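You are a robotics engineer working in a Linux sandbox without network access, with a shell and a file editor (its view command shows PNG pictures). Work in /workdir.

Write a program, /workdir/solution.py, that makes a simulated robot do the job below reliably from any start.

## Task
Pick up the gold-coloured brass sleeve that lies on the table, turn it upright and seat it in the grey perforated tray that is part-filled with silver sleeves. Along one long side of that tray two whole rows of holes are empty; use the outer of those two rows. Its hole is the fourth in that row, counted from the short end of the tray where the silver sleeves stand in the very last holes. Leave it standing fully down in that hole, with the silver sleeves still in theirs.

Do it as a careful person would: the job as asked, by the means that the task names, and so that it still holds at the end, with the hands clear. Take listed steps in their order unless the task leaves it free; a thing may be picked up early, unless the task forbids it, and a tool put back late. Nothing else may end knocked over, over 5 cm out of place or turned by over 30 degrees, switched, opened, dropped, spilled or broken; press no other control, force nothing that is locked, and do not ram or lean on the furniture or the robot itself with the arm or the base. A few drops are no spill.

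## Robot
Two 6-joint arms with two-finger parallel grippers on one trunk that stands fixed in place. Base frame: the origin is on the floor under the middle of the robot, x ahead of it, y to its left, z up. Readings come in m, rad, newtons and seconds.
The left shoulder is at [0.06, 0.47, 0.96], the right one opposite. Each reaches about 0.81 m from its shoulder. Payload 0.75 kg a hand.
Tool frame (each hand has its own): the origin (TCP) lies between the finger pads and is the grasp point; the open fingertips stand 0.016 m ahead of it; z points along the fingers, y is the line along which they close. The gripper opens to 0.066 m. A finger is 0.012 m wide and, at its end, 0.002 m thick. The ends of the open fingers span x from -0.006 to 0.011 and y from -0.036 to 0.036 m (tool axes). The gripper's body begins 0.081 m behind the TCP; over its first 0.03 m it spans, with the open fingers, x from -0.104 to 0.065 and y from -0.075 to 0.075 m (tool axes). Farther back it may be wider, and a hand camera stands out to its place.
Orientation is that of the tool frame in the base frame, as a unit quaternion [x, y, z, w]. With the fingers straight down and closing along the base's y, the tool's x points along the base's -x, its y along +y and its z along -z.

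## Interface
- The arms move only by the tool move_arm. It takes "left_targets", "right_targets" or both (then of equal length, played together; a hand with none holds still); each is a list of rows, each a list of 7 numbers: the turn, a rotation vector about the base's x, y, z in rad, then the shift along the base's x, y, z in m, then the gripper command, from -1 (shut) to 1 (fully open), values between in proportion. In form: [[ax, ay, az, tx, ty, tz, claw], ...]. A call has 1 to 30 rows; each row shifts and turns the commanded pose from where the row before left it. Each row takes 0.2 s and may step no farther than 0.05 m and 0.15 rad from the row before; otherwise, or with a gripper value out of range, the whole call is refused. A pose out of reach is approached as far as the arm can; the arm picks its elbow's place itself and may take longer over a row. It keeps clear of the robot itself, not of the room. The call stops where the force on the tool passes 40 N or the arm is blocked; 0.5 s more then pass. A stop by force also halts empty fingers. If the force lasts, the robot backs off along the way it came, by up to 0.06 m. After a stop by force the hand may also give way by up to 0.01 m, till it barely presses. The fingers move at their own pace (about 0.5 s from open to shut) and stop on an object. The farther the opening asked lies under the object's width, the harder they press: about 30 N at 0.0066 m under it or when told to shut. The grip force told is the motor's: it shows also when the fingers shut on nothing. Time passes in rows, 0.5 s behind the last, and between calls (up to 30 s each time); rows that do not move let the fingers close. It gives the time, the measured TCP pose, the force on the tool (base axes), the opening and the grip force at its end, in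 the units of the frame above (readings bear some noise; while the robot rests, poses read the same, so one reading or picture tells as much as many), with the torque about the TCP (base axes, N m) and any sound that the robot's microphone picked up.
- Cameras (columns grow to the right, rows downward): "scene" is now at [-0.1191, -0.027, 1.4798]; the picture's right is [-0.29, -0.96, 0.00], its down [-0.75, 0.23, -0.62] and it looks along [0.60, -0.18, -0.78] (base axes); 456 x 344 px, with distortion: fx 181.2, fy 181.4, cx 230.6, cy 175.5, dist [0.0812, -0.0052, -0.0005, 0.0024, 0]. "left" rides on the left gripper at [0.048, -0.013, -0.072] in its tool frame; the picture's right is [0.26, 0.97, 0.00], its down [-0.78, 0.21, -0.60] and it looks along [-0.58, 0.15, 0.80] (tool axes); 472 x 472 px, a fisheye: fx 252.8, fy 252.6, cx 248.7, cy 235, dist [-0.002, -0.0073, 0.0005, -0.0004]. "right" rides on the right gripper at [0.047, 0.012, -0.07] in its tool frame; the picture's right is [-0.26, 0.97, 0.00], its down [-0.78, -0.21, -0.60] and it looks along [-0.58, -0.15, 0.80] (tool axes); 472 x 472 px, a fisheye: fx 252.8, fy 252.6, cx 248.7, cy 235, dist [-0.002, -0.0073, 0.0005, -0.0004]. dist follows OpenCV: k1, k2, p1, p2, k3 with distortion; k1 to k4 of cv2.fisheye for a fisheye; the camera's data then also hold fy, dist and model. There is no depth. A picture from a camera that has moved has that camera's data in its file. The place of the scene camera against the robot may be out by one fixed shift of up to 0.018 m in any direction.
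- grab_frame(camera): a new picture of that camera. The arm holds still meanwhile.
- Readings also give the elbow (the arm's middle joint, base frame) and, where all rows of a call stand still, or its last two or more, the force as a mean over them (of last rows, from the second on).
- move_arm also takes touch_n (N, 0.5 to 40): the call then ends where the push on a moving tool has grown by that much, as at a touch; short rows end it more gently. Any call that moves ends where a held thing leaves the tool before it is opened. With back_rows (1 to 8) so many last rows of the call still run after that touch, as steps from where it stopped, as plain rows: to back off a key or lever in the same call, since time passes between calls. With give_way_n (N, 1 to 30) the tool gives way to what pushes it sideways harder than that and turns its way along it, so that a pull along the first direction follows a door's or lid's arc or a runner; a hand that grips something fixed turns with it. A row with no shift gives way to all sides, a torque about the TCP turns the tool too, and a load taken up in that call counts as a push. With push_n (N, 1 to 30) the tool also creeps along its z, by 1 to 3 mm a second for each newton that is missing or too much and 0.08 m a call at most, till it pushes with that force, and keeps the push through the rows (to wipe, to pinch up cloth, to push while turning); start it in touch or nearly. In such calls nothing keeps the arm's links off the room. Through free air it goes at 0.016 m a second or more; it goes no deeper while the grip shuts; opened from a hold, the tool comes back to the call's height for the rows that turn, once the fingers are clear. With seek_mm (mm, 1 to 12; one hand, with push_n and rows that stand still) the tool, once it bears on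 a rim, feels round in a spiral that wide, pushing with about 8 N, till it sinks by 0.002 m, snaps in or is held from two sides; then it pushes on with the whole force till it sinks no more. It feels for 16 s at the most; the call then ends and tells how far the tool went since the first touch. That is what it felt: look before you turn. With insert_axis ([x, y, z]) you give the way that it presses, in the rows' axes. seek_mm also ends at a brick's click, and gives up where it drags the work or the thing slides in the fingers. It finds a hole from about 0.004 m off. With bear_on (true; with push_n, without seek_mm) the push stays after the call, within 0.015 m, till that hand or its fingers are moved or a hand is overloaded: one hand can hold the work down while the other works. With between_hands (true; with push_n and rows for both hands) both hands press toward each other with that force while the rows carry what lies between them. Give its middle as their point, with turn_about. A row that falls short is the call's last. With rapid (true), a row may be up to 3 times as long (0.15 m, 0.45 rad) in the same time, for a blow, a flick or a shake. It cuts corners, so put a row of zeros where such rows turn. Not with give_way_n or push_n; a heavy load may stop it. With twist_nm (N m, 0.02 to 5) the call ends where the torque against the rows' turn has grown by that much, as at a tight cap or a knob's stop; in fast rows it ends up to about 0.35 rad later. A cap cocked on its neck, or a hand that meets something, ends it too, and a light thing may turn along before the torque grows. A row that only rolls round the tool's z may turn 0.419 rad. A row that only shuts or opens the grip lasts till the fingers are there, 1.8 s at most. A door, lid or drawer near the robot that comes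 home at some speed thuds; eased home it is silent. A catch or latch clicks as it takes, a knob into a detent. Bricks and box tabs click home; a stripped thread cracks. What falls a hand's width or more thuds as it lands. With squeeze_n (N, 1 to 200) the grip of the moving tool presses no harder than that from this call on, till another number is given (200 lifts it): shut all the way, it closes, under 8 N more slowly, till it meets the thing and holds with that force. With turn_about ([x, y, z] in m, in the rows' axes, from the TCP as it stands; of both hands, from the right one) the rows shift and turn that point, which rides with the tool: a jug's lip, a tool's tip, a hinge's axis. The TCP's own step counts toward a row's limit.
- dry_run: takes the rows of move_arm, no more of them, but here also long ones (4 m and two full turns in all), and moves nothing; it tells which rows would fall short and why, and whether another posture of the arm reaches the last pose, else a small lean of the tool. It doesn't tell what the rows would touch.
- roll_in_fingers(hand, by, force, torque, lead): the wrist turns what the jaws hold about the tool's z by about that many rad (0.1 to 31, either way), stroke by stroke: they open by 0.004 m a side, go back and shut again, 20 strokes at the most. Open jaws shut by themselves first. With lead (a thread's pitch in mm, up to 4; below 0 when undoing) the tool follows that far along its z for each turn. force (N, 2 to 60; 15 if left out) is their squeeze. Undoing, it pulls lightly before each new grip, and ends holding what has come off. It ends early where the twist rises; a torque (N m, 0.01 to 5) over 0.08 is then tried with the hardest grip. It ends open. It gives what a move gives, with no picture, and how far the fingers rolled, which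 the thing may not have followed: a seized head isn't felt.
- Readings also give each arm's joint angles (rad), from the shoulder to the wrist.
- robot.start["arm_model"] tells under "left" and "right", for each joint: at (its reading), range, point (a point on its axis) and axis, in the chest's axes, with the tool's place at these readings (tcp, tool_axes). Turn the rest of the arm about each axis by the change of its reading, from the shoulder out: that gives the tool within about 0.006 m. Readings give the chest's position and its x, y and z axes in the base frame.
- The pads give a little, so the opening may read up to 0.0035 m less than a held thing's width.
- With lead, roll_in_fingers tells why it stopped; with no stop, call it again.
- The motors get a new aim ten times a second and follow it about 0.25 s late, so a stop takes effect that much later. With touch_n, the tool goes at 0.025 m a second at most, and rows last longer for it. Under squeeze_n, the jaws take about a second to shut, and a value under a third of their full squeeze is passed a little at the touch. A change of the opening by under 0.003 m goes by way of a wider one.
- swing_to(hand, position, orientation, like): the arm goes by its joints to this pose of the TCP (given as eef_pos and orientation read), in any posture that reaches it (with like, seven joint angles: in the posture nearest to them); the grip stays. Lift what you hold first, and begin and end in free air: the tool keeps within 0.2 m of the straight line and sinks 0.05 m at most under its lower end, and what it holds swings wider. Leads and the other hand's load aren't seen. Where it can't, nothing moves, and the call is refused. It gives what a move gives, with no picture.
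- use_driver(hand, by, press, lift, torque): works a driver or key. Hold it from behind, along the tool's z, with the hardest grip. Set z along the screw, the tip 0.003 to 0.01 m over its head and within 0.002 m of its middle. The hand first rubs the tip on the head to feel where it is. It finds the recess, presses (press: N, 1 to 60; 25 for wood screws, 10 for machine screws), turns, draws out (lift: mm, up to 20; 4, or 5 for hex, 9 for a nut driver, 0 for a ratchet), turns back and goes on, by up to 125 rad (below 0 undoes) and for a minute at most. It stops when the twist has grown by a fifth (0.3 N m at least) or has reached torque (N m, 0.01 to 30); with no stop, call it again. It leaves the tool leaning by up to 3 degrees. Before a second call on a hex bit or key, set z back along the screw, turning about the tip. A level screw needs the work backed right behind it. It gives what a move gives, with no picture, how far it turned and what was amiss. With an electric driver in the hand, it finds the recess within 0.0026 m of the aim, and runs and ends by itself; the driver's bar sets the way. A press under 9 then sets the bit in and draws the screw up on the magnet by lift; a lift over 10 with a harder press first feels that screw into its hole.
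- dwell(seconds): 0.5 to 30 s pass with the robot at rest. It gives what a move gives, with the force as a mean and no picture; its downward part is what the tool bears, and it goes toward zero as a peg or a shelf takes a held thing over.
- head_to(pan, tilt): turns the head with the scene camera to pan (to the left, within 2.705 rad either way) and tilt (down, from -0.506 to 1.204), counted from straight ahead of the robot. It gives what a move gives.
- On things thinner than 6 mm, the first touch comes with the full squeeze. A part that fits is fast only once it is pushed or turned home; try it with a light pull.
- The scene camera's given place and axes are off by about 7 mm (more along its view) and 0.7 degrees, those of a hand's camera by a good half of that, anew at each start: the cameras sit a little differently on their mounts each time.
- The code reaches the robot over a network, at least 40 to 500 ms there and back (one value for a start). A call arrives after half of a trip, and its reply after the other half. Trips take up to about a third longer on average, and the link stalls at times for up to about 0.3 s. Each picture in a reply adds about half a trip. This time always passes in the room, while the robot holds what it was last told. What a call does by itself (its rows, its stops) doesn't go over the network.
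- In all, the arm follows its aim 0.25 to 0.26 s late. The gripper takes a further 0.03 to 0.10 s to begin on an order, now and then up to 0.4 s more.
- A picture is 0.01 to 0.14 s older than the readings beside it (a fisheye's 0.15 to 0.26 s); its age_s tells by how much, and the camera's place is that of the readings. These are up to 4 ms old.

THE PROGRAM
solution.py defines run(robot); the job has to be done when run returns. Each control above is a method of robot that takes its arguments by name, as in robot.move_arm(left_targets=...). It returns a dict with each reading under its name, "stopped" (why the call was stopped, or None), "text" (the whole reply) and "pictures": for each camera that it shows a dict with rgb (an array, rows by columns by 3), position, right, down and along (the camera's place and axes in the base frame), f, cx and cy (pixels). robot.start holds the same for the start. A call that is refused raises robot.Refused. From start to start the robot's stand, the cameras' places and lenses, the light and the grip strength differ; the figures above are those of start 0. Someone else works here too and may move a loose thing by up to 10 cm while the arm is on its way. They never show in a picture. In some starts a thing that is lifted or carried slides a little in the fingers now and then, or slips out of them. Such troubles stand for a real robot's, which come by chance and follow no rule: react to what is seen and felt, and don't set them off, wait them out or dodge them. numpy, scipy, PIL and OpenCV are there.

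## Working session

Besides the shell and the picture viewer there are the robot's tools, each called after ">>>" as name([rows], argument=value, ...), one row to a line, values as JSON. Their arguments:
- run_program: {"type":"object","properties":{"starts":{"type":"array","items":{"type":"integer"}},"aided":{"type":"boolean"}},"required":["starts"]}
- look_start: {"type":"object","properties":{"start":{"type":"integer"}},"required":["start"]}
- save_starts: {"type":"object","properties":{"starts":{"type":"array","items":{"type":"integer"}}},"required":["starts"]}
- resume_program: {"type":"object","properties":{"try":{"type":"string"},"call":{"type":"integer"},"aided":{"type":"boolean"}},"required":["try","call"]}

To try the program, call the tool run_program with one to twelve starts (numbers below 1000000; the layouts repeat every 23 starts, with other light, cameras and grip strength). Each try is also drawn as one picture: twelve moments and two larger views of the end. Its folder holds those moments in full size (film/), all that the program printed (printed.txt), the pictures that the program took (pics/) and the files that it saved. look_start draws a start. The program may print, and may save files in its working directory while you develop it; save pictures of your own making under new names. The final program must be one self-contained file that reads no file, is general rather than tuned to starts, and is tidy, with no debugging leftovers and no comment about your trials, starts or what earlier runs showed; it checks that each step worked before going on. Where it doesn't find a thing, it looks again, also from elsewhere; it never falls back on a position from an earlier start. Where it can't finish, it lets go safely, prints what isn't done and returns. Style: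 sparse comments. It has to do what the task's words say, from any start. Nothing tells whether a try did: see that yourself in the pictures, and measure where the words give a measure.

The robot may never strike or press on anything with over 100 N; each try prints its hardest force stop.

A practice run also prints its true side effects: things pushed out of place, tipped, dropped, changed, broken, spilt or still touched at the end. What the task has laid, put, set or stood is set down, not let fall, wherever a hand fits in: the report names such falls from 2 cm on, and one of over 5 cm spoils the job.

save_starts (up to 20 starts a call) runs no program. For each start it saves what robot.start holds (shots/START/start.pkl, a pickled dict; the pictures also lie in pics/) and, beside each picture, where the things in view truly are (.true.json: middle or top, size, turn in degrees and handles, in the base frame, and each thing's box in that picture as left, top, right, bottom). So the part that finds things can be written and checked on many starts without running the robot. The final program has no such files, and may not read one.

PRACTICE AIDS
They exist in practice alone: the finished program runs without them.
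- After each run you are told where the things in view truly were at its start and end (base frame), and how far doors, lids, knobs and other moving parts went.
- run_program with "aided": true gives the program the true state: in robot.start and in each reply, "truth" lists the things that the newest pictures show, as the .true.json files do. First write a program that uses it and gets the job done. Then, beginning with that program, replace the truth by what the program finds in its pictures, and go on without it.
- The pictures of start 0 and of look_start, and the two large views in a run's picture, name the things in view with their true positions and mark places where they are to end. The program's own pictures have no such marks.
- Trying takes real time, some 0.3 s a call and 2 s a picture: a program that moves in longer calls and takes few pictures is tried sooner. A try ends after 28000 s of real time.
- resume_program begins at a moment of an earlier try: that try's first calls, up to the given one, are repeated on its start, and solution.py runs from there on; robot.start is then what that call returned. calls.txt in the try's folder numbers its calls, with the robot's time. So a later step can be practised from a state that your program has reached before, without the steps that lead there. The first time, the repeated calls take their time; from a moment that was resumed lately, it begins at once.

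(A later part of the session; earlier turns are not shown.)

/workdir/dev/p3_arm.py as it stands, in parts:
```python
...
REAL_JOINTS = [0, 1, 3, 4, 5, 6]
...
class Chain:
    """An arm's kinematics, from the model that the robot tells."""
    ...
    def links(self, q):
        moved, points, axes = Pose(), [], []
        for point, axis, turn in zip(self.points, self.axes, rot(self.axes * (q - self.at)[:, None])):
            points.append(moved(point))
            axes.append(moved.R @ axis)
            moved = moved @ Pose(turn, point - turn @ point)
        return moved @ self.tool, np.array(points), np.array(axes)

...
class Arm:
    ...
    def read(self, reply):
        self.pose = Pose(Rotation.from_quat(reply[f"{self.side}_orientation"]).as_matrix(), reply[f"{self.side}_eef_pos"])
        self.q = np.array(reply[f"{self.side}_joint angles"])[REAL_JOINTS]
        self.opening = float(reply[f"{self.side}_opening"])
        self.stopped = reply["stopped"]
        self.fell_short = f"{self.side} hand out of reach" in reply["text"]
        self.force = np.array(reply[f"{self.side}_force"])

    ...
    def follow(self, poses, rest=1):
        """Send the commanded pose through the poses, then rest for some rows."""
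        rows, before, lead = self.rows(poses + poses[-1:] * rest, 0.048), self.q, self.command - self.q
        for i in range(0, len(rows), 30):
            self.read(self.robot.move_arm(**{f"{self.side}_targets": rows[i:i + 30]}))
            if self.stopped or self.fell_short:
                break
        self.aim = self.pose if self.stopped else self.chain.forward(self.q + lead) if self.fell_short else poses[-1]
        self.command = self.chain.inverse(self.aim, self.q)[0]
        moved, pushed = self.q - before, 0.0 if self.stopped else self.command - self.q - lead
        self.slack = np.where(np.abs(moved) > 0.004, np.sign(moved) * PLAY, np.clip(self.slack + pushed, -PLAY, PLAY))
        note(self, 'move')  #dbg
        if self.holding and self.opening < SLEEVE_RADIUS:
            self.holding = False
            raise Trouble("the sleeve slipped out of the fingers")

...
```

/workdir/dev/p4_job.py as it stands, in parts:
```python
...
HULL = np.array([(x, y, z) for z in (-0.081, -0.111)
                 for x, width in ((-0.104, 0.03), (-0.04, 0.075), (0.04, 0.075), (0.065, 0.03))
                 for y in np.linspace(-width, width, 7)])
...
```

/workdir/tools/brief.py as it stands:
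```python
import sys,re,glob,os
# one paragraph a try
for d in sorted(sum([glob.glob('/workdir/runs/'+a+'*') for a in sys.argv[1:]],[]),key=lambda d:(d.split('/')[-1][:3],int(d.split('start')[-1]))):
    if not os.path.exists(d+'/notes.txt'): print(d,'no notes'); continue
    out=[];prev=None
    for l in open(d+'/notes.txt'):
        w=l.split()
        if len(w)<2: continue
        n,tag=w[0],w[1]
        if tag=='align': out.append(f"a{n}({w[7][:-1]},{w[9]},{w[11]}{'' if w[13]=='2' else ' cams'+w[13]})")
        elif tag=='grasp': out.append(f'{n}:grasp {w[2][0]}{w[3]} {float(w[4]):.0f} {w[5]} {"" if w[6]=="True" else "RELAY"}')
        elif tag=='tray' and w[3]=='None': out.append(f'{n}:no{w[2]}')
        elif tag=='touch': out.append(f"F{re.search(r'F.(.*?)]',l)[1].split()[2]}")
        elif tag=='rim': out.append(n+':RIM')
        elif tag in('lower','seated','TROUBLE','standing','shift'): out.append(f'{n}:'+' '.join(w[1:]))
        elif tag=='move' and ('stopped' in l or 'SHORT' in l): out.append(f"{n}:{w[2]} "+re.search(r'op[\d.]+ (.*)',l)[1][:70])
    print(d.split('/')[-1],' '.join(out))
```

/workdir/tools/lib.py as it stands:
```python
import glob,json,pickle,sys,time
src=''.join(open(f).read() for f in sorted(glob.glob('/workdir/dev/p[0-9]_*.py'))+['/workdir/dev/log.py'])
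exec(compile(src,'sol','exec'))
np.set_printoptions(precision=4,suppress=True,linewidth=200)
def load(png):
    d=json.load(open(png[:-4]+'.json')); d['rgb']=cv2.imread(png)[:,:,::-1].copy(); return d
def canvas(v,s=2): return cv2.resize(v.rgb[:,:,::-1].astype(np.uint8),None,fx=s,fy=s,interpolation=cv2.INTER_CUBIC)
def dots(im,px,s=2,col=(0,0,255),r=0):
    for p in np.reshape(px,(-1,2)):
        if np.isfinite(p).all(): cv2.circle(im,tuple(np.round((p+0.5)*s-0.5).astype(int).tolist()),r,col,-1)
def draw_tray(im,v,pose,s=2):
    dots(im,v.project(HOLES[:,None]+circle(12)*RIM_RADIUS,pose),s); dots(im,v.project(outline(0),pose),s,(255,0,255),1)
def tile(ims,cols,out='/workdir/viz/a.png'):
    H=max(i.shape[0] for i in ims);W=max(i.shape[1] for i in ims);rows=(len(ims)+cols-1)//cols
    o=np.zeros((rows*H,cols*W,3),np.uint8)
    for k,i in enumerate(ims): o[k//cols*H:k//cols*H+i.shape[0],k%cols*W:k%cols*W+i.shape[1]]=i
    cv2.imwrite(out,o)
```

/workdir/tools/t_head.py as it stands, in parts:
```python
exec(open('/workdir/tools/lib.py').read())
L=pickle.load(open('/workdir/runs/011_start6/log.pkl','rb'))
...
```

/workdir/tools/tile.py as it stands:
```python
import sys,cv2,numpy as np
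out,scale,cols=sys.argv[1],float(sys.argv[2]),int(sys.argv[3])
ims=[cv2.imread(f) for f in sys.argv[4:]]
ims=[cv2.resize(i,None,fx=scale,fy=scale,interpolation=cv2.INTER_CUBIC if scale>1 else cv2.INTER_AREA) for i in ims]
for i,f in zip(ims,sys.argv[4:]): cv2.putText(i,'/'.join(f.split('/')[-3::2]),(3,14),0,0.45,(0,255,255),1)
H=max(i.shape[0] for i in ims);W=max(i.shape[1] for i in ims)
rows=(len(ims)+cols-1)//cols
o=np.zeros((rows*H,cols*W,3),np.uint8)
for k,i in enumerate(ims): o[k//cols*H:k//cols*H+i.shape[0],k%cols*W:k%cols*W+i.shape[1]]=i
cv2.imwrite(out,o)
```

>>> run_program(starts=[15,16,17,18,19], aided=true)

```text
start 15: the program ran to its end; ended at 220 s after 177 calls; force stops 0; side effects: none; picture: runs/013_start15/film.png
truly, at the start (base frame, m): brass sleeve middle [0.338, 0.149, 0.784], turned -90.0 degrees; front row tray hole top [0.315, -0.144, 0.782], turned -90.0 degrees; metal sleeve middle [0.403, -0.011, 0.814], turned -82.0 degrees; metal sleeve middle [0.381, -0.034, 0.814], turned 94.0 degrees; metal sleeve middle [0.403, -0.034, 0.814], turned -59.0 degrees; metal sleeve middle [0.359, -0.078, 0.814], turned -44.0 degrees; metal sleeve middle [0.359, -0.1, 0.814], turned -21.0 degrees; metal sleeve middle [0.359, -0.056, 0.814], turned -67.0 degrees; metal sleeve middle [0.359, -0.122, 0.814], turned 2.0 degrees; metal sleeve middle [0.522, 0.14, 0.818], turned -10.0 degrees; metal sleeve middle [0.522, 0.104, 0.818], turned 30.0 degrees; metal sleeve middle [0.381, -0.056, 0.814], turned 117.0 degrees; metal sleeve middle [0.359, -0.144, 0.814], turned 25.0 degrees; metal sleeve middle [0.381, -0.078, 0.814], turned 140.0 degrees; metal sleeve middle [0.522, 0.176, 0.818], turned -50.0 degrees; metal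 sleeve middle [0.381, -0.122, 0.814], turned 163.0 degrees
truly, at the end (base frame, m): brass sleeve middle [0.314, -0.144, 0.814], turned 5.0 degrees; front row tray hole top [0.314, -0.144, 0.782], turned -90.0 degrees; metal sleeve middle [0.358, -0.21, 0.814], turned 71.0 degrees; metal sleeve middle [0.38, -0.21, 0.814], turned -105.0 degrees; metal sleeve middle [0.402, -0.21, 0.814], turned 125.0 degrees; metal sleeve middle [0.38, -0.188, 0.814], turned -128.0 degrees; metal sleeve middle [0.358, -0.166, 0.814], turned 48.0 degrees; metal sleeve middle [0.402, -0.188, 0.814], turned 102.0 degrees; metal sleeve middle [0.38, -0.166, 0.814], turned -151.0 degrees; metal sleeve middle [0.402, -0.166, 0.814], turned 79.0 degrees; metal sleeve middle [0.358, -0.144, 0.814], turned 25.0 degrees; metal sleeve middle [0.38, -0.144, 0.814], turned -174.0 degrees; metal sleeve middle [0.402, -0.144, 0.814], turned 56.0 degrees; metal sleeve middle [0.358, -0.122, 0.814], turned 2.0 degrees; metal sleeve middle [0.38, -0.122, 0.814], turned 163.0 degrees; metal sleeve middle [0.402, -0.122, 0.814], turned 33.0 degrees
Trouble: the fingertips did not come down beside the sleeve
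Trouble: the fingertips did not come down beside the sleeve
The brass sleeve is seated.

start 16: the program ran to its end; ended at 150 s after 130 calls; force stops 0; side effects: none; picture: runs/013_start16/film.png
truly, at the start (base frame, m): brass sleeve middle [0.388, 0.149, 0.784], turned -90.0 degrees; front row tray hole top [0.365, -0.144, 0.782], turned -90.0 degrees; metal sleeve middle [0.409, -0.167, 0.814], turned 48.0 degrees; metal sleeve middle [0.409, -0.144, 0.814], turned 25.0 degrees; metal sleeve middle [0.409, -0.122, 0.814], turned 2.0 degrees; metal sleeve middle [0.409, -0.211, 0.814], turned 71.0 degrees; metal sleeve middle [0.409, -0.1, 0.814], turned -21.0 degrees; metal sleeve middle [0.431, -0.167, 0.814], turned -151.0 degrees; metal sleeve middle [0.431, -0.144, 0.814], turned -174.0 degrees; metal sleeve middle [0.431, -0.189, 0.814], turned -128.0 degrees; metal sleeve middle [0.431, -0.122, 0.814], turned 163.0 degrees; metal sleeve middle [0.409, -0.078, 0.814], turned -44.0 degrees; metal sleeve middle [0.431, -0.211, 0.814], turned -105.0 degrees; metal sleeve middle [0.453, -0.167, 0.814], turned 79.0 degrees; metal sleeve middle [0.453, -0.144, 0.814], turned 56.0 degrees; metal sleeve middle [0.409, -0.056, 0.814], turned -67.0 degrees
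truly, at the end (base frame, m): brass sleeve middle [0.366, -0.144, 0.814], turned 88.0 degrees; front row tray hole top [0.365, -0.144, 0.782], turned -90.0 degrees; metal sleeve middle [0.409, -0.211, 0.814], turned 71.0 degrees; metal sleeve middle [0.431, -0.211, 0.814], turned -105.0 degrees; metal sleeve middle [0.431, -0.189, 0.814], turned -128.0 degrees; metal sleeve middle [0.453, -0.211, 0.814], turned 125.0 degrees; metal sleeve middle [0.409, -0.167, 0.814], turned 48.0 degrees; metal sleeve middle [0.453, -0.189, 0.814], turned 102.0 degrees; metal sleeve middle [0.431, -0.167, 0.814], turned -151.0 degrees; metal sleeve middle [0.409, -0.144, 0.814], turned 25.0 degrees; metal sleeve middle [0.453, -0.167, 0.814], turned 79.0 degrees; metal sleeve middle [0.431, -0.144, 0.814], turned -174.0 degrees; metal sleeve middle [0.409, -0.122, 0.814], turned 2.0 degrees; metal sleeve middle [0.453, -0.144, 0.814], turned 56.0 degrees; metal sleeve middle [0.431, -0.122, 0.814], turned 163.0 degrees; metal sleeve middle [0.409, -0.1, 0.814], turned -21.0 degrees
Trouble: the sleeve slipped out of the fingers
The brass sleeve is seated.

start 17: the program ran to its end; ended at 148 s after 144 calls; force stops 0; side effects: none; picture: runs/013_start17/film.png
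truly, at the start (base frame, m): brass sleeve middle [0.338, 0.149, 0.784], turned -90.0 degrees; front row tray hole top [0.315, -0.144, 0.782], turned -90.0 degrees; metal sleeve middle [0.359, -0.1, 0.814], turned -21.0 degrees; metal sleeve middle [0.359, -0.122, 0.814], turned 2.0 degrees; metal sleeve middle [0.359, -0.078, 0.814], turned -44.0 degrees; metal sleeve middle [0.359, -0.144, 0.814], turned 25.0 degrees; metal sleeve middle [0.381, -0.122, 0.814], turned 163.0 degrees; metal sleeve middle [0.359, -0.056, 0.814], turned -67.0 degrees; metal sleeve middle [0.381, -0.078, 0.814], turned 140.0 degrees; metal sleeve middle [0.381, -0.144, 0.814], turned -174.0 degrees; metal sleeve middle [0.381, -0.056, 0.814], turned 117.0 degrees; metal sleeve middle [0.359, -0.166, 0.814], turned 48.0 degrees; metal sleeve middle [0.403, -0.1, 0.814], turned 10.0 degrees; metal sleeve middle [0.403, -0.122, 0.814], turned 33.0 degrees; metal sleeve middle [0.403, -0.078, 0.814], turned -13.0 degrees; metal sleeve middle [0.381, -0.166, 0.814], turned -151.0 degrees
truly, at the end (base frame, m): brass sleeve middle [0.316, -0.145, 0.814], turned -44.0 degrees; front row tray hole top [0.315, -0.144, 0.782], turned -90.0 degrees; metal sleeve middle [0.359, -0.211, 0.814], turned 71.0 degrees; metal sleeve middle [0.381, -0.211, 0.814], turned -105.0 degrees; metal sleeve middle [0.381, -0.189, 0.814], turned -128.0 degrees; metal sleeve middle [0.359, -0.166, 0.814], turned 48.0 degrees; metal sleeve middle [0.403, -0.189, 0.814], turned 102.0 degrees; metal sleeve middle [0.381, -0.166, 0.814], turned -151.0 degrees; metal sleeve middle [0.403, -0.166, 0.814], turned 79.0 degrees; metal sleeve middle [0.359, -0.144, 0.814], turned 25.0 degrees; metal sleeve middle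 [0.381, -0.144, 0.814], turned -174.0 degrees; metal sleeve middle [0.403, -0.144, 0.814], turned 56.0 degrees; metal sleeve middle [0.359, -0.122, 0.814], turned 2.0 degrees; metal sleeve middle [0.381, -0.122, 0.814], turned 163.0 degrees; metal sleeve middle [0.403, -0.122, 0.814], turned 33.0 degrees; metal sleeve middle [0.359, -0.1, 0.814], turned -21.0 degrees
Trouble: the sleeve slipped out of the fingers
The brass sleeve is seated.

start 18: the program ran to its end; ended at 267 s after 235 calls; force stops 3, the hardest at 40 N; side effects: none; picture: runs/013_start18/film.png
truly, at the start (base frame, m): brass sleeve middle [0.388, 0.149, 0.784], turned -90.0 degrees; front row tray hole top [0.365, -0.144, 0.782], turned -90.0 degrees; metal sleeve middle [0.409, -0.122, 0.814], turned 2.0 degrees; metal sleeve middle [0.409, -0.1, 0.814], turned -21.0 degrees; metal sleeve middle [0.409, -0.144, 0.814], turned 25.0 degrees; metal sleeve middle [0.409, -0.078, 0.814], turned -44.0 degrees; metal sleeve middle [0.409, -0.166, 0.814], turned 48.0 degrees; metal sleeve middle [0.409, -0.056, 0.814], turned -67.0 degrees; metal sleeve middle [0.431, -0.122, 0.814], turned 163.0 degrees; metal sleeve middle [0.431, -0.144, 0.814], turned -174.0 degrees; metal sleeve middle [0.431, -0.078, 0.814], turned 140.0 degrees; metal sleeve middle [0.431, -0.166, 0.814], turned -151.0 degrees; metal sleeve middle [0.431, -0.056, 0.814], turned 117.0 degrees; metal sleeve middle [0.453, -0.122, 0.814], turned 33.0 degrees; metal sleeve middle [0.453, -0.1, 0.814], turned 10.0 degrees; part-filled sleeve tray middle [0.42, -0.1, 0.796], turned -90.0 degrees
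truly, at the end (base frame, m): brass sleeve middle [0.365, -0.144, 0.814], turned -34.0 degrees; front row tray hole top [0.365, -0.144, 0.782], turned -90.0 degrees; metal sleeve middle [0.409, -0.211, 0.814], turned 71.0 degrees; metal sleeve middle [0.431, -0.211, 0.814], turned -105.0 degrees; metal sleeve middle [0.431, -0.189, 0.814], turned -128.0 degrees; metal sleeve middle [0.453, -0.211, 0.814], turned 125.0 degrees; metal sleeve middle [0.409, -0.166, 0.814], turned 48.0 degrees; metal sleeve middle [0.453, -0.189, 0.814], turned 102.0 degrees; metal sleeve middle [0.431, -0.166, 0.814], turned -151.0 degrees; metal sleeve middle [0.409, -0.144, 0.814], turned 25.0 degrees; metal sleeve middle [0.453, -0.166, 0.814], turned 79.0 degrees; metal sleeve middle [0.431, -0.144, 0.814], turned -174.0 degrees; metal sleeve middle [0.409, -0.122, 0.814], turned 2.0 degrees; metal sleeve middle [0.453, -0.144, 0.814], turned 56.0 degrees; metal sleeve middle [0.431, -0.122, 0.814], turned 163.0 degrees; metal sleeve middle [0.409, -0.1, 0.814], turned -21.0 degrees
Trouble: the sleeve slipped out of the fingers
Trouble: the fingers did not close on the sleeve
Trouble: the right arm was stopped on its way
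Trouble: the right arm was stopped on its way
Trouble: the right arm was stopped on its way
The brass sleeve is seated.

start 19: the program ran to its end; ended at 1003 s after 399 calls; force stops 0; side effects: brass sleeve is still touched; brass sleeve was dropped, not set down; picture: runs/013_start19/film.png
truly, at the start (base frame, m): brass sleeve middle [0.388, 0.149, 0.784], turned -90.0 degrees; front row tray hole top [0.365, -0.144, 0.782], turned -90.0 degrees; metal sleeve middle [0.409, -0.211, 0.814], turned 71.0 degrees; metal sleeve middle [0.409, -0.167, 0.814], turned 48.0 degrees; metal sleeve middle [0.431, -0.189, 0.814], turned -128.0 degrees; metal sleeve middle [0.409, -0.144, 0.814], turned 25.0 degrees; metal sleeve middle [0.431, -0.211, 0.814], turned -105.0 degrees; metal sleeve middle [0.431, -0.167, 0.814], turned -151.0 degrees; metal sleeve middle [0.431, -0.144, 0.814], turned -174.0 degrees; metal sleeve middle [0.409, -0.122, 0.814], turned 2.0 degrees; metal sleeve middle [0.453, -0.189, 0.814], turned 102.0 degrees; metal sleeve middle [0.453, -0.211, 0.814], turned 125.0 degrees; metal sleeve middle [0.453, -0.167, 0.814], turned 79.0 degrees; metal sleeve middle [0.431, -0.122, 0.814], turned 163.0 degrees; metal sleeve middle [0.453, -0.144, 0.814], turned 56.0 degrees; metal sleeve middle [0.409, -0.1, 0.814], turned -21.0 degrees
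truly, at the end (base frame, m): brass sleeve middle [0.073, -0.065, 0.144], turned -22.0 degrees; front row tray hole top [0.365, -0.144, 0.782], turned -90.0 degrees; metal sleeve middle [0.409, -0.167, 0.814], turned 48.0 degrees; metal sleeve middle [0.409, -0.144, 0.814], turned 25.0 degrees; metal sleeve middle [0.409, -0.122, 0.814], turned 2.0 degrees; metal sleeve middle [0.409, -0.1, 0.814], turned -21.0 degrees; part-filled sleeve tray middle [0.42, -0.1, 0.796], turned -90.0 degrees; metal sleeve middle [0.409, -0.078, 0.814], turned -44.0 degrees; metal sleeve middle [0.431, -0.078, 0.814], turned 140.0 degrees; metal sleeve middle [0.572, 0.212, 0.818], turned -90.0 degrees; metal sleeve middle [0.409, -0.056, 0.814], turned -67.0 degrees; metal sleeve middle [0.431, -0.056, 0.814], turned 117.0 degrees; reject tray middle [0.6, 0.36, 0.796], turned -90.0 degrees; metal sleeve middle [0.597, -0.29, 0.788], turned 171.0 degrees; metal sleeve middle [0.608, 0.212, 0.818], turned 110.0 degrees; metal sleeve middle [0.431, -0.034, 0.814], turned 94.0 degrees
truly, parts that move: start button slides from 0 (shut) to 4 (open) mm: -0 at the start, -0 to -0 on the way, -0 at the end; parts scale tare button slides from 0 (shut) to 2 (open) mm: -0 at the start, -0 to -0 on the way, -0 at the end; index button slides from 0 (shut) to 4 (open) mm: -0 at the start, -0 to -0 on the way, -0 at the end; main switch turns from 0 (shut) to 90 (open) degrees: 90 at the start, 90 to 90 on the way, 90 at the end; gauge button slides from 0 (shut) to 4 (open) mm: -0 at the start, -0 to -0 on the way, -0 at the end
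Trouble: the sleeve slipped out of the fingers
Trouble: the brass sleeve was not found
Trouble: the brass sleeve was not found
Trouble: the brass sleeve was not found
Trouble: the brass sleeve was not found
Trouble: the brass sleeve was not found
Trouble: the brass sleeve was not found
Trouble: the brass sleeve was not found
Trouble: the brass sleeve was not found
Trouble: the brass sleeve was not found
Trouble: the brass sleeve was not found
Trouble: the brass sleeve was not found
Not done: the brass sleeve is not seated in its hole.
```

```bash
cd /workdir && python tools/brief.py 013 | cut -c1-900; echo; grep -vE " (sight|travel) " runs/013_start15/notes.txt | sed -n '1,200p' | awk '$1<=62' | grep -vE " move " | cut -c1-190
```

```text
013_start15 14:grasp r1 26 0.2  18:nor 41:r SHORT : row 1 (row 1: joint 2 at its end (1 is at the shoulder); short 43:r SHORT : row 1 (row 1: the arm would meet the robot's body; short by 0. 44:r SHORT : row 1 (row 1: the arm would meet the robot's body; short by 0. 45:r SHORT : row 1 (row 1: the arm would meet the robot's body; short by 0. F10.2 46:TROUBLE the fingertips did not come down beside the sleeve 51:nor 52:grasp l1 30 0.0  57:nol 65:l SHORT : row 1 (row 1: the arm would meet the robot's body; short by 0. 66:l SHORT : row 1 (row 1: the arm would meet the robot's body; short by 0. 67:l SHORT : row 1 (row 1: the arm would meet the robot's body; short by 0. 68:l SHORT : row 1 (row 1: the arm would meet the robot's body; short by 0. 69:l SHORT : row 1 (row 1: the arm would meet the robot's body; short by 0. 73:l SHORT : row 1 (row 1: the arm would meet the robot's body; short by 0.
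013_start16 5:grasp l1 30 0.0  F13. 33:TROUBLE INJECT drop [369.4 81.7 891.8] 34:TROUBLE the sleeve slipped out of the fingers 35:nol 39:nol 41:nol 42:grasp l-1 26 0.0  F9.7 a81(32.4,6.01,2.4) a87(13.0,1.02,2.2) a93(7.2,0.64,2.4) a105(-7.2,0.44,1.6) 108:lower False [17.8] 118:lower True [31.0] 126:seated [0.2 1.2 -0.5] 2
013_start17 18:grasp l-1 30 0.0  20:nol F12.7 45:TROUBLE INJECT drop [415.8 102.1 872.0] 46:TROUBLE the sleeve slipped out of the fingers 47:nol 51:nol 53:nol 54:grasp l-1 26 0.0  58:nol F11.6 a93(37.7,15.14,4.1) a97(22.5,2.62,2.0) a103(8.5,0.56,1.6) a107(7.2,0.46,0.6) 115:nol a115(-7.3,0.81,1.8) 118:lower False [14.8] 120:nol 131:lower True [31.3] 133:l SHORT : row 1 (row 1: the arm can't take that pose from this posture;  139:seated [1.0 1.8 -0.9] 2
013_start18 6:grasp l-1 26 0.0  F13.3 38:TROUBLE INJECT drop [347.9 -67.1 911.6] 39:TROUBLE the sleeve slipped out of the fingers 48:grasp r-1 30 0.0  F1.1 79:TROUBLE the fingers did not close on the sleeve 84:grasp r-1 26 0.0  F7.8 116:r stopped in row 5 (right hand): the force on the tool passed its limit  117:TROUBLE the right arm was stopped on its way 120:r stopped in row 5 (right hand): the force on the tool passed its limit  121:TROUBLE the right arm was stopped on its way 124:r stopped in row 5 (right hand): the force on the tool passed its limit  125:TROUBLE the right arm was stopped on its way 150:grasp r1 30 0.0  152:nor F10.7 a191(36.2,4.19,5.4) a195(14.4,0.23,0.4) a200(6.2,0.70,0.6) a209(-9.3,1.10,1.1) 211:lower False [14.7] 222:lower True [32.2] 230:seated [-0.8 0.5 -1.9] 2
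013_start19 5:grasp l1 30 0.0  F12.8 34:TROUBLE INJECT drop [328.6 -34.5 927.2] 35:TROUBLE the sleeve slipped out of the fingers 68:TROUBLE the brass sleeve was not found 69:nol 70:nor 73:nol 100:TROUBLE the brass sleeve was not found 101:nol 102:nor 105:nol 132:TROUBLE the brass sleeve was not found 133:nol 134:nor 137:nol 164:TROUBLE the brass sleeve was not found 165:nol 166:nor 169:nol 197:TROUBLE the brass sleeve was not found 198:nol 199:nor 202:nol 230:TROUBLE the brass sleeve was not found 231:nol 232:nor 235:nol 263:TROUBLE the brass sleeve was not found 264:nol 265:nor 268:nol 296:TROUBLE the brass sleeve was not found 297:nol 298:nor 301:nol 329:TROUBLE the brass sleeve was not found 330:nol 331:nor 334:nol 362:TROUBLE the brass sleeve was not found 363:nol 364:nor 367:nol 395:TROUBLE the brass sleeve was not found

3 tray r cam[-3.8 -97.9 233.0] d[-0.9 1.2 1.7] r[0.2 1.4 0.2] rim[43. 0.47 0.28] opt[3.63 1. 1.05 -0.08 0.87 0.07]
3 hole 7 [330.4 -154.5 810.5] .........o./.........o./...oooooo.o/..ooooooooo/.oooooooooo/....o......
4 spot 25.8 [300.4 129.4 777.7 365.4 131.6 777.7]
4 tray l cam[-203.0 -87.5 274.2] d[15.8 -12.9 2.5] r[1.4 4.2 4.1] rim[28. -0.09 0.21] opt[2.04 0.8 0.86 -0.06 0.58 0.11]
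14 grasp right 1 26.0 0.2 True [-226.6 -73.1 -29.0 -227.2 -8.1 -29.0]
18 tray r None rim[] opt[1.2 0.13 0.81 0.09 0.79 0.13]
18 spot 34.0 [307.6 144.7 777.2 372.3 150.4 777.2]
18 track [307.6 144.7 777.2 372.3 150.4 777.2]
26 track [310.3 146.2 781.3 375.0 151.9 781.3]
33 track [308.2 147.7 781.0 372.9 153.7 781.0]
39 track [308.4 149.5 780.2 373.2 154.9 780.2]
45 touch r p[316.3 145.8 797.7] q[1.29 1.22 0.48 -0.43 1.14 -2.02] lead[-6 24 -20 0 -30 13] sl[-1. 1. -1. -1. 1. 0.3] F[-9.2 -27.1 10.2] op0.0339 SHORT : row 1 (row 1: the arm would meet the
46 track [308.2 150.6 780.2 373.0 156.1 780.2]
46 TROUBLE the fingertips did not come down beside the sleeve
51 spot 21.3 [309.9 147.9 786.7 374.7 153.0 786.7]
51 tray r None rim[] opt[]
52 grasp left 1 29.999999999999996 0.0 True [-258.8 -47.4 -29.0 -257.9 17.6 -29.0]
57 tray l None rim[] opt[1.1 0.37 0.95 0.33 0.85 0.11]
57 spot 30.5 [295.3 131.9 776.6 360.2 134.4 776.6]
57 track [295.3 131.9 776.6 360.2 134.4 776.6]
61 track [294.5 137.1 770.2 359.5 138.9 770.2]
```

```bash
cd /workdir && grep -nE "TROUBLE|grasp|stopped|spot|touch|held| rest " runs/013_start18/notes.txt | cut -c1-260
```

```text
5:4 spot 47.0 [402.7 136.9 760.5 337.9 142.2 760.5]
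7:6 grasp left -1 26.0 0.0 True [-240.5 -21.9 -29.0 -241.3 -86.9 -29.0]
12:10 spot 49.5 [353.1 163.5 774.4 418.0 162.5 774.4]
28:24 touch l p[369.6 163.0 793.6] q[0.94 0.45 2. -0.77 0.53 -1.55] lead[-1 28 8 -88 -48 93] sl[0. 1. 1. -1. -1. 1.] F[-8.4 5.9 13.3] op0.0332
32:28 held [-13.4 0.0 5.5 45.0 0.0 34.0] [-14.9 -0.6 9.4 43.4 -1.3 38.2]
44:38 TROUBLE INJECT drop [347.9 -67.1 911.6]
46:39 TROUBLE the sleeve slipped out of the fingers
54:46 spot 7.0 None
55:46 spot 3.4 None
56:47 spot 51.0 [347.2 -72.7 785.9 317.5 -14.9 785.9]
58:48 grasp right -1 29.999999999999996 0.0 True [-34.6 -84.6 -29.0 -91.3 -116.4 -29.0]
64:51 spot 54.4 [329.7 -87.8 784.0 296.9 -31.7 784.0]
91:76 touch r p[305.7 -40.1 809.1] q[1.2 0.97 0.95 -0.38 1.63 -0.81] lead[5 -1 7 -20 -17 11] sl[-1. 1. -0.6 1. 1. 1.] F[-1.2 -3.6 1.1] op0.0331
95:79 TROUBLE the fingers did not close on the sleeve
99:83 spot 59.9 [329.5 -88.8 782.3 298.1 -31.8 782.3]
101:84 grasp right -1 26.0 0.0 True [-15.0 -92.2 -29.0 -72.0 -123.5 -29.0]
126:106 touch r p[304.8 -40.8 793.6] q[1.19 0.9 1.1 -0.34 1.44 -0.78] lead[4 18 14 -22 -15 20] sl[-1. 1. 0.7 0.2 1. 0.5] F[2.6 7.6 7.8] op0.0324
130:110 held [-13.4 -0.0 5.5 45.0 0.0 34.0] [-12.5 -0.9 3.4 45.8 1.1 32.2]
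137:116 move r p[315.1 -53.7 854.2] q[1.2 0.89 0.97 -0.45 1.71 -0.74] lead[0 1 0 0 1 -1] sl[1. -1. 1. -1. -1. 1.] F[-10.3 -26.4 -2.7] op0.0059 stopped in row 5 (right hand): the force on the tool passed its limit at 40 N (the readings are from after the
138:116 travel r p[315.1 -53.7 854.2] q[1.2 0.89 0.97 -0.45 1.71 -0.74] lead[0 1 0 0 1 -1] sl[1. -1. 1. -1. -1. 1.] F[-10.3 -26.4 -2.7] op0.0059 stopped in row 5 (right hand): the force on the tool passed its limit at 40 N (the readings are from after the
140:117 TROUBLE the right arm was stopped on its way
141:119 rest [247.0 -32.5 -29.0 247.0 32.5 -29.0]
142:120 move r p[319.1 -61.4 864.4] q[1.18 0.86 1. -0.43 1.71 -0.94] lead[0 0 1 -2 0 1] sl[-1. -1. 1. 1. -1. -1.] F[-9.2 -25.2 -1.5] op0.0059 stopped in row 5 (right hand): the force on the tool passed its limit at 40 N (the readings are from after the
143:120 travel r p[319.1 -61.4 864.4] q[1.18 0.86 1. -0.43 1.71 -0.94] lead[0 0 1 -2 0 1] sl[-1. -1. 1. 1. -1. -1.] F[-9.2 -25.2 -1.5] op0.0059 stopped in row 5 (right hand): the force on the tool passed its limit at 40 N (the readings are from after the
145:121 TROUBLE the right arm was stopped on its way
146:123 rest [247.0 -32.5 -29.0 247.0 32.5 -29.0]
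147:124 move r p[324.3 -70.9 875.4] q[1.15 0.8 1.06 -0.41 1.68 -1.14] lead[-1 -1 0 -1 0 0] sl[-1. -1. 1. 1. -1. -1.] F[-9.2 -22. -2.] op0.0059 stopped in row 5 (right hand): the force on the tool passed its limit at 40 N (the readings are from after the
148:124 travel r p[324.3 -70.9 875.4] q[1.15 0.8 1.06 -0.41 1.68 -1.14] lead[-1 -1 0 -1 0 0] sl[-1. -1. 1. 1. -1. -1.] F[-9.2 -22. -2.] op0.0059 stopped in row 5 (right hand): the force on the tool passed its limit at 40 N (the readings are from after the
150:125 TROUBLE the right arm was stopped on its way
151:127 rest [247.0 -32.5 -29.0 247.0 32.5 -29.0]
175:150 grasp right 1 29.999999999999996 0.0 True [247.0 -32.5 -29.0 247.0 32.5 -29.0]
199:171 touch r p[400.8 -351.1 794.4] q[0.45 0.25 2.42 -1.67 0.21 -1.08] lead[-4 45 4 -81 23 58] sl[-1. 1. 1. 1. -1. -1.] F[-3.3 0.1 10.7] op0.0334
203:175 held [-12.9 0.0 4.5 43.4 0.0 37.0] [-11.5 1.1 2.1 45.1 1.6 34.0]
223:191 align [3.0 -1.6 100.9 0.8 4.1 36.2] off 4.19 lean 5.4 cams 2 held[-11.8 1.4 -0.1 42.4 0.8 35.8]
230:195 align [0.6 -0.3 79.4 0.2 -0.0 14.4] off 0.23 lean 0.4 cams 2 held[-11.0 1.2 0.6 43.3 0.8 36.3]
238:200 align [-0.2 0.1 71.2 -0.5 -0.5 6.2] off 0.70 lean 0.6 cams 2 held[-11.0 0.9 -0.0 43.1 0.8 35.9]
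250:209 align [0.1 2.2 55.7 0.3 1.0 -9.3] off 1.10 lean 1.1 cams 2 held[-10.4 0.2 0.8 43.7 1.0 36.9]
```

```bash
cd /workdir && python - <<'E'
exec(open('/workdir/tools/lib.py').read())
L=pickle.load(open('runs/013_start18/log.pkl','rb'))
for i in (116,):
    n,k,r=L[i]; print(i,r['stopped']); print(np.round(np.array(k['right_targets'])[:8],3))
for i in range(111,136):
    n,k,r=L[i]
    if n=='move_arm': print(i,len(k.get('right_targets',[])),np.array(r['right_joint angles'])[REAL_JOINTS],r['right_force'],r['right_torque'],bool(r['stopped']))
L=pickle.load(open('runs/013_start15/log.pkl','rb'))
for i in list(range(5,15))+[52]:
    n,k,r=L[i]; print(i,n,list(k)[0],r['text'][:230].replace('\n',' '))
E
```

```text
116 stopped in row 5 (right hand): the force on the tool passed its limit at 40 N (the readings are from after the stop) (hand on the other arm); the commanded pose is now the measured one
[[ 0.     0.     0.     0.002 -0.001  0.018 -1.   ]
 [ 0.008 -0.08  -0.05   0.01  -0.005  0.009 -1.   ]
 [ 0.01  -0.08  -0.047  0.011 -0.007  0.005 -1.   ]
 [ 0.013 -0.079 -0.045  0.011 -0.007  0.003 -1.   ]
 [ 0.016 -0.078 -0.042  0.011 -0.007  0.003 -1.   ]
 [ 0.018 -0.077 -0.038  0.01  -0.007  0.006 -1.   ]
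 [ 0.021 -0.076 -0.035  0.01  -0.006  0.008 -1.   ]
 [ 0.023 -0.075 -0.032  0.01  -0.006  0.009 -1.   ]]
111 3 [ 1.19   0.906  1.018 -0.344  1.593 -0.812] [-8.8, -22.4, 1.0] [0.42, 0.0, 0.07] False
112 3 [ 1.19   0.909  0.913 -0.344  1.726 -0.853] [-10.2, -24.7, 0.2] [0.4, 0.0, 0.1] False
114 0 [ 1.19   0.911  0.908 -0.344  1.728 -0.853] [-5.0, -15.2, 1.5] [0.28, 0.01, 0.02] False
116 30 [ 1.197  0.89   0.967 -0.447  1.712 -0.745] [-10.3, -26.4, -2.7] [0.13, -0.02, 0.13] True
117 3 [ 1.197  0.894  0.96  -0.443  1.719 -0.749] [-10.5, -25.4, -2.0] [0.22, -0.11, 0.17] False
120 21 [ 1.178  0.855  0.995 -0.431  1.714 -0.939] [-9.2, -25.2, -1.5] [0.23, 0.21, 0.12] True
121 3 [ 1.178  0.855  0.995 -0.433  1.716 -0.937] [-3.5, -8.8, -0.5] [-0.28, 0.14, 0.05] False
124 20 [ 1.154  0.798  1.056 -0.414  1.684 -1.143] [-9.2, -22.0, -2.0] [0.22, 0.03, 0.09] True
125 3 [ 1.155  0.803  1.047 -0.415  1.693 -1.138] [-9.7, -24.1, -1.6] [0.3, 0.05, 0.16] False
128 19 [ 0.428  0.     2.318 -0.365  0.445 -2.438] [12.9, 7.3, -4.3] [-0.31, 0.27, -0.06] False
129 3 [ 0.424  0.054  2.365 -0.452  0.321 -2.354] [0.8, 3.1, 6.6] [-0.18, 0.26, -0.17] False
130 3 [ 0.424  0.136  2.372 -0.593  0.274 -2.211] [0.0, 0.9, 7.0] [-0.22, 0.22, -0.22] False
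131 2 [ 0.424  0.143  2.372 -0.661  0.269 -2.143] [-2.2, 0.2, 6.5] [-0.27, 0.21, -0.24] False
132 2 [ 0.424  0.159  2.372 -0.723  0.248 -2.08 ] [-2.8, -0.2, 6.2] [-0.26, 0.23, -0.19] False
133 2 [ 0.424  0.168  2.374 -0.735  0.246 -2.068] [-2.2, 0.8, 6.1] [-0.18, 0.14, -0.21] False
134 2 [ 0.424  0.171  2.374 -0.745  0.244 -2.058] [0.6, 0.4, 5.7] [-0.13, 0.11, -0.15] False
135 2 [ 0.424  0.185  2.374 -0.766  0.234 -2.033] [-2.6, 1.5, 3.9] [-0.32, 0.16, -0.09] False
5 dry_run left_targets left hand would fall short: row 16 (row 16: the arm would meet the robot's body; short by 0.033 m and 0.0 rad; no clear posture reaches the last pose from here; it does with the tool turned by [-0.017, 0.262, 0.0] rad about the ba
6 dry_run left_targets left hand would fall short: row 16 (row 16: the arm would meet the robot's body; short by 0.024 m and 0.0 rad; no clear posture reaches the last pose from here; it does with the tool turned by [-0.017, 0.262, 0.0] rad about the ba
7 dry_run left_targets left hand would fall short: row 16 (row 16: the arm would meet the robot's body; short by 0.013 m and 0.0 rad; no clear posture reaches the last pose from here; it does with the tool turned by [-0.175, 0.175, -0.07] rad about the 
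8 dry_run left_targets left hand would fall short: row 16 (row 16: the arm would meet the robot's body; short by 0.004 m and 0.0 rad; no clear posture reaches the last pose from here; it does with the tool turned by [-0.192, 0.175, -0.052] rad about the
9 dry_run left_targets left hand would fall short: row 16 (row 16: the arm would meet the robot's body; short by 0.033 m and 0.0 rad; no clear posture reaches the last pose from here; it does with the tool turned by [0.035, 0.262, 0.0] rad about the bas
10 dry_run left_targets left hand would fall short: row 16 (row 16: the arm would meet the robot's body; short by 0.033 m and 0.0 rad; no clear posture reaches the last pose from here; it does with the tool turned by [-0.07, 0.262, 0.0] rad about the bas
11 dry_run right_targets right hand would fall short: row 16 (row 16: the arm would meet the robot's body; short by 0.031 m and 0.0 rad; no clear posture reaches the last pose from here; it does with the tool turned by [0.192, 0.454, 0.175] rad about the 
12 dry_run left_targets left hand would fall short: row 16 (row 16: the arm would meet the robot's body; short by 0.024 m and 0.0 rad; no clear posture reaches the last pose from here; it does with the tool turned by [-0.14, 0.209, -0.07] rad about the b
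13 dry_run left_targets left hand would fall short: row 16 (row 16: the arm would meet the robot's body; short by 0.024 m and 0.0 rad; no clear posture reaches the last pose from here; it does with the tool turned by [-0.07, 0.262, 0.0] rad about the bas
14 dry_run right_targets right hand would fall short: row 9, 10, 11, 12, 13, 14, 15, 16 (row 9: the arm would meet the other arm; short by 0.008 m and 0.087 rad; no clear posture reaches the last pose from here)
52 dry_run left_targets left hand would fall short: row 10, 11, 12, 13, 14, 15, 16 (row 10: the arm would meet the other arm; short by 0.015 m and 0.227 rad; no clear posture reaches the last pose from here)
```

```bash
cd /workdir && ls runs/013_start18/film runs/013_start18/pics | tr '\n' ' ' | cut -c1-900; grep -E "^(110|116|120|124|128) " runs/013_start18/calls.txt
```

```text
runs/013_start18/film: 00_0s.png 01_18s.png 02_35s.png 03_58s.png 04_79s.png 05_95s.png 06_113s.png 07_138s.png 08_161s.png 09_201s.png 10_236s.png 11_267s.png  runs/013_start18/pics: 000_left.json 000_left.png 000_right.json 000_right.png 000_scene.json 000_scene.png 001_right.json 001_right.png 003_right.json 003_right.png 004_left.json 004_left.png 012_left.json 012_left.png 017_left.json 017_left.png 020_left.json 020_left.png 023_left.json 023_left.png 030_left.json 030_left.png 033_left.json 033_left.png 040_right.json 040_right.png 044_left.json 044_left.png 049_left.json 049_left.png 050_right.json 050_right.png 052_right.json 052_right.png 053_left.json 053_left.png 054_right.json 054_right.png 055_left.json 055_left.png 056_right.json 056_right.png 063_right.json 063_right.png 072_right.json 072_right.png 080_right.json 080_right.png 087_right.json 087_right.png 093_right.json 
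110 130.0 s grab_frame
116 140.0 s move_arm
120 143.3 s move_arm
124 146.6 s move_arm
128 152.8 s move_arm
```

```bash
cd /workdir && python tools/tile.py viz/a.png 1.3 2 runs/013_start18/film/06_113s.png runs/013_start18/film/07_138s.png && python - <<'E'
exec(open('/workdir/tools/lib.py').read())
L=pickle.load(open('runs/013_start18/log.pkl','rb'))
for i in (112,114,116,120,124):
    n,k,r=L[i]; print(i,r['left_eef_pos'],r['right_eef_pos'],r['left_elbow'],r['right_elbow'],r['left_force'],(r['stopped'] or '')[110:150])
E
```

```text
112 [0.3093, 0.3199, 1.0246] [0.3029, -0.0416, 0.8504] [0.0549, 0.4755, 1.2647] [0.161, -0.2137, 1.0978] [0.6, -1.1, 0.3] 
114 [0.4134, -0.0231, 0.9416] [0.3029, -0.041, 0.8504] [0.2296, 0.3156, 1.1629] [0.161, -0.2137, 1.0978] [-9.0, 8.9, 3.0] 
116 [0.4151, -0.0275, 0.9473] [0.3151, -0.0537, 0.8542] [0.2296, 0.3156, 1.1629] [0.16, -0.2195, 1.1008] [0.3, 0.9, 0.7]  stop) (hand on the other arm); the comm
120 [0.4218, -0.0251, 0.9503] [0.3191, -0.0614, 0.8644] [0.2329, 0.3231, 1.1617] [0.1629, -0.2234, 1.1124] [9.3, -7.1, 2.1]  stop) (hand on the other arm); the comm
124 [0.4281, -0.0238, 0.9539] [0.3243, -0.0709, 0.8754] [0.2311, 0.3236, 1.1635] [0.1649, -0.2356, 1.1274] [7.3, -5.5, 1.2]  stop) (hand on the other arm); the comm
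```

View /workdir/viz/a.png

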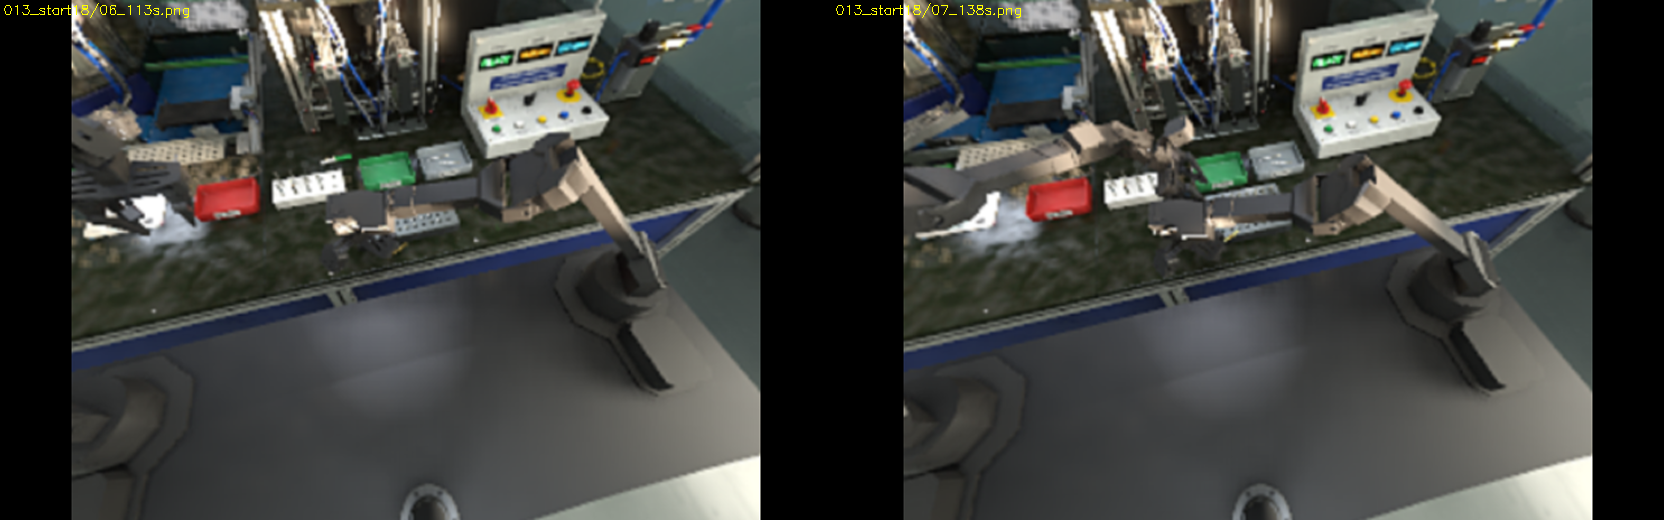

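```bash
cd /workdir && cat > tools/t_gap.py <<'E'
exec(open('/workdir/tools/lib.py').read())
HAND=np.vstack([HULL,[(0,s*y,z) for s in(-1,1) for y,z in((0.03,0.01),(0.05,-0.04))]])
def balls(ch,q):
    tool,pts,_=ch.links(q); w=tool(ch.wrist)
    c=np.vstack([tool(HAND),np.linspace(pts[2],w,6),tool([0,0,-0.13])])
    return c,np.r_[np.full(len(HAND),0.01),np.full(7,0.05)]
def gap(chs,r):
    (a,ra),(b,rb)=[balls(c,np.array(r[s+'_joint angles'])[REAL_JOINTS]) for c,s in zip(chs,('left','right'))]
    return (np.linalg.norm(a[:,None]-b,axis=-1)-ra[:,None]-rb).min()
for d in sys.argv[1:]:
    L=pickle.load(open(d+'/log.pkl','rb')); chs=[Chain(L[0][2],s) for s in('left','right')]
    g={i:gap(chs,r) for i,(n,k,r) in enumerate(L) if n in('start','move_arm')}
    lo=sorted(g,key=g.get)[:3]
    print(d,'start',round(g[0]*1e3),[(i,round(g[i]*1e3)) for i in lo], [(i,round(g[i]*1e3)) for i in (112,114,116,120,124) if i in g] if '013_start18' in d else '')
print(chs[0].wrist)
E
python tools/t_gap.py runs/012_start{4,8,9,10,12} runs/013_start1[5-9]; awk '$1>=64 && $1<=76' runs/013_start18/notes.txt | grep " move" | sed -E 's/q\[[^]]*\] //' | cut -c1-130
```

```text
runs/012_start4 start 156 [(42, 34), (46, 40), (53, 44)] 
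runs/012_start8 start 130 [(48, 68), (47, 68), (41, 68)] 
runs/012_start9 start 164 [(38, 51), (39, 55), (43, 55)] 
runs/012_start10 start 193 [(42, 31), (49, 44), (47, 44)] 
runs/012_start12 start 135 [(48, 52), (46, 52), (47, 52)] 
runs/013_start15 start 40 [(0, 40), (119, 64), (124, 65)] 
runs/013_start16 start 123 [(78, 65), (88, 73), (82, 74)] 
runs/013_start17 start 98 [(90, 71), (94, 72), (95, 75)] 
runs/013_start18 start 51 [(125, -13), (124, -13), (121, -13)] [(112, 150), (114, -12), (116, -12), (120, -13), (124, -13)]
runs/013_start19 start 241 [(63, 50), (95, 51), (127, 51)] 
[-0.0001 -0.0001 -0.1998]
64 move r p[304.0 -39.6 826.0] lead[3 -23 12 -22 -20 20] sl[-0.5 0.9 1. -1. 1. 1.] F[-1.2 -1.9 -2.7] op0.0331
65 move r p[304.4 -39.7 826.6] lead[9 -23 14 -22 -33 19] sl[1. 0.9 1. -1. -1. 1.] F[-2.2 -6.4 -1.8] op0.0331
67 move r p[305.7 -36.6 812.2] lead[10 -24 28 -20 -31 23] sl[1. 0.9 1. -0.5 -1. 1.] F[6.6 16.4 -1.2] op0.0331
68 move r p[304.6 -38.0 810.5] lead[9 -24 30 -20 -29 19] sl[0.5 0.9 1. -0.5 -0.5 1.] F[5.1 11.5 -1.6] op0.0331
69 move r p[303.2 -41.8 808.7] lead[9 -24 23 -20 -24 17] sl[0.5 0.9 1. -0.5 1. 0.5] F[3.4 8.5 -2.8] op0.0331
70 move r p[302.7 -40.2 806.9] lead[9 -24 16 -24 -25 21] sl[1. 0.9 1. -1. -1. 1.] F[2.6 4.8 -2.1] op0.0331
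71 move r p[304.7 -39.2 811.1] lead[4 -23 4 -20 -18 19] sl[-1. 0.9 -1. -1. 1. 1.] F[-4.2 -10.4 -3.2] op0.0331
73 move r p[304.1 -39.4 808.9] lead[5 -20 5 -20 -28 15] sl[-1. 1. -0.9 1. -1. -1.] F[-4.6 -8.9 -2.3] op0.0331
74 move r p[306.0 -39.0 808.6] lead[5 -14 7 -20 -24 15] sl[-1. 1. -0.6 1. -1. -1.] F[-0.5 3.7 -1.] op0.0331
75 move r p[306.1 -38.9 808.6] lead[5 -7 7 -20 -24 15] sl[-1. 1. -0.6 1. -1. -1.] F[-2.8 -6.4 1.1] op0.0331
76 move r p[305.7 -40.1 809.1] lead[5 -1 7 -20 -17 11] sl[-1. 1. -0.6 1. 1. 1.] F[-1.2 -3.6 1.1] op0.0331
```

```bash
cd /workdir && for d in runs/012_start{4,8,9,10,11,12,13,14} runs/013_start1[679]; do n=$(grep -m1 " touch " $d/notes.txt | cut -d' ' -f1); echo -n "$d: "; awk -v n=$n '$1>=n-5 && $1<=n' $d/notes.txt | grep " move" | sed -E 's/.*p\[[^ ]+ [^ ]+ ([^]]+)\].*lead\[[^ ]+ ([^ ]+) .*F\[[^ ]+ [^ ]+ ([^]]+)\].*/\1,L\2,F\3/' | tr '\n' ' '; echo; done
```

```text
runs/012_start4: 802.5,L10,F6. 799.2,L10,F5.7 797.8,L13,F8.6 797.8,L21,F9. 797.7,L27,F11.8 
runs/012_start8: 802.5,L14,F5.2 799.6,L14,F4. 796.0,L14,F5.6 794.3,L18,F9.5 794.3,L23,F13.7 794.3,L29,F18.2 
runs/012_start9: 803.7,L13,F3.7 800.7,L12,F5.7 796.1,L9,F5. 793.9,L11,F6.1 793.8,L16,F10.3 793.7,L22,F14.2 
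runs/012_start10: 806.3,L6,F5.2 803.9,L7,F5.1 801.0,L8,F4.4 799.6,L11,F4.3 796.6,L11,F5.2 795.8,L17,F11.7 
runs/012_start11: 806.8,L14,F5.6 804.7,L17,F4.5 800.3,L14,F6. 797.6,L16,F5.8 795.4,L19,F4.2 795.4,L25,F10.7 
runs/012_start12: 805.1,L9,F4.4 802.3,L10,F5.2 800.4,L12,F5.1 797.1,L13,F5. 796.7,L20,F7.7 796.7,L25,F13.1 
runs/012_start13: 805.9,L18,F5.7 802.1,L18,F6.2 798.8,L18,F5.9 797.0,L19,F6.7 796.9,L27,F11.2 796.9,L34,F14.3 
runs/012_start14: 807.2,L12,F4.7 803.2,L10,F5.9 800.8,L12,F4.7 797.9,L11,F4.9 796.0,L14,F5.8 796.0,L21,F13.6 
runs/013_start16: 803.5,L11,F6.1 800.2,L12,F6.1 797.8,L14,F6.5 797.8,L22,F9.9 797.7,L27,F13. 
runs/013_start17: 810.2,L23,F4.1 806.9,L22,F5.2 803.5,L22,F4.3 800.3,L20,F5.1 799.0,L24,F10.1 799.1,L30,F12.7 
runs/013_start19: 805.6,L14,F4.6 802.3,L13,F4.9 799.1,L14,F6.3 795.0,L12,F6.1 793.9,L16,F9.9 793.8,L22,F12.8 
```

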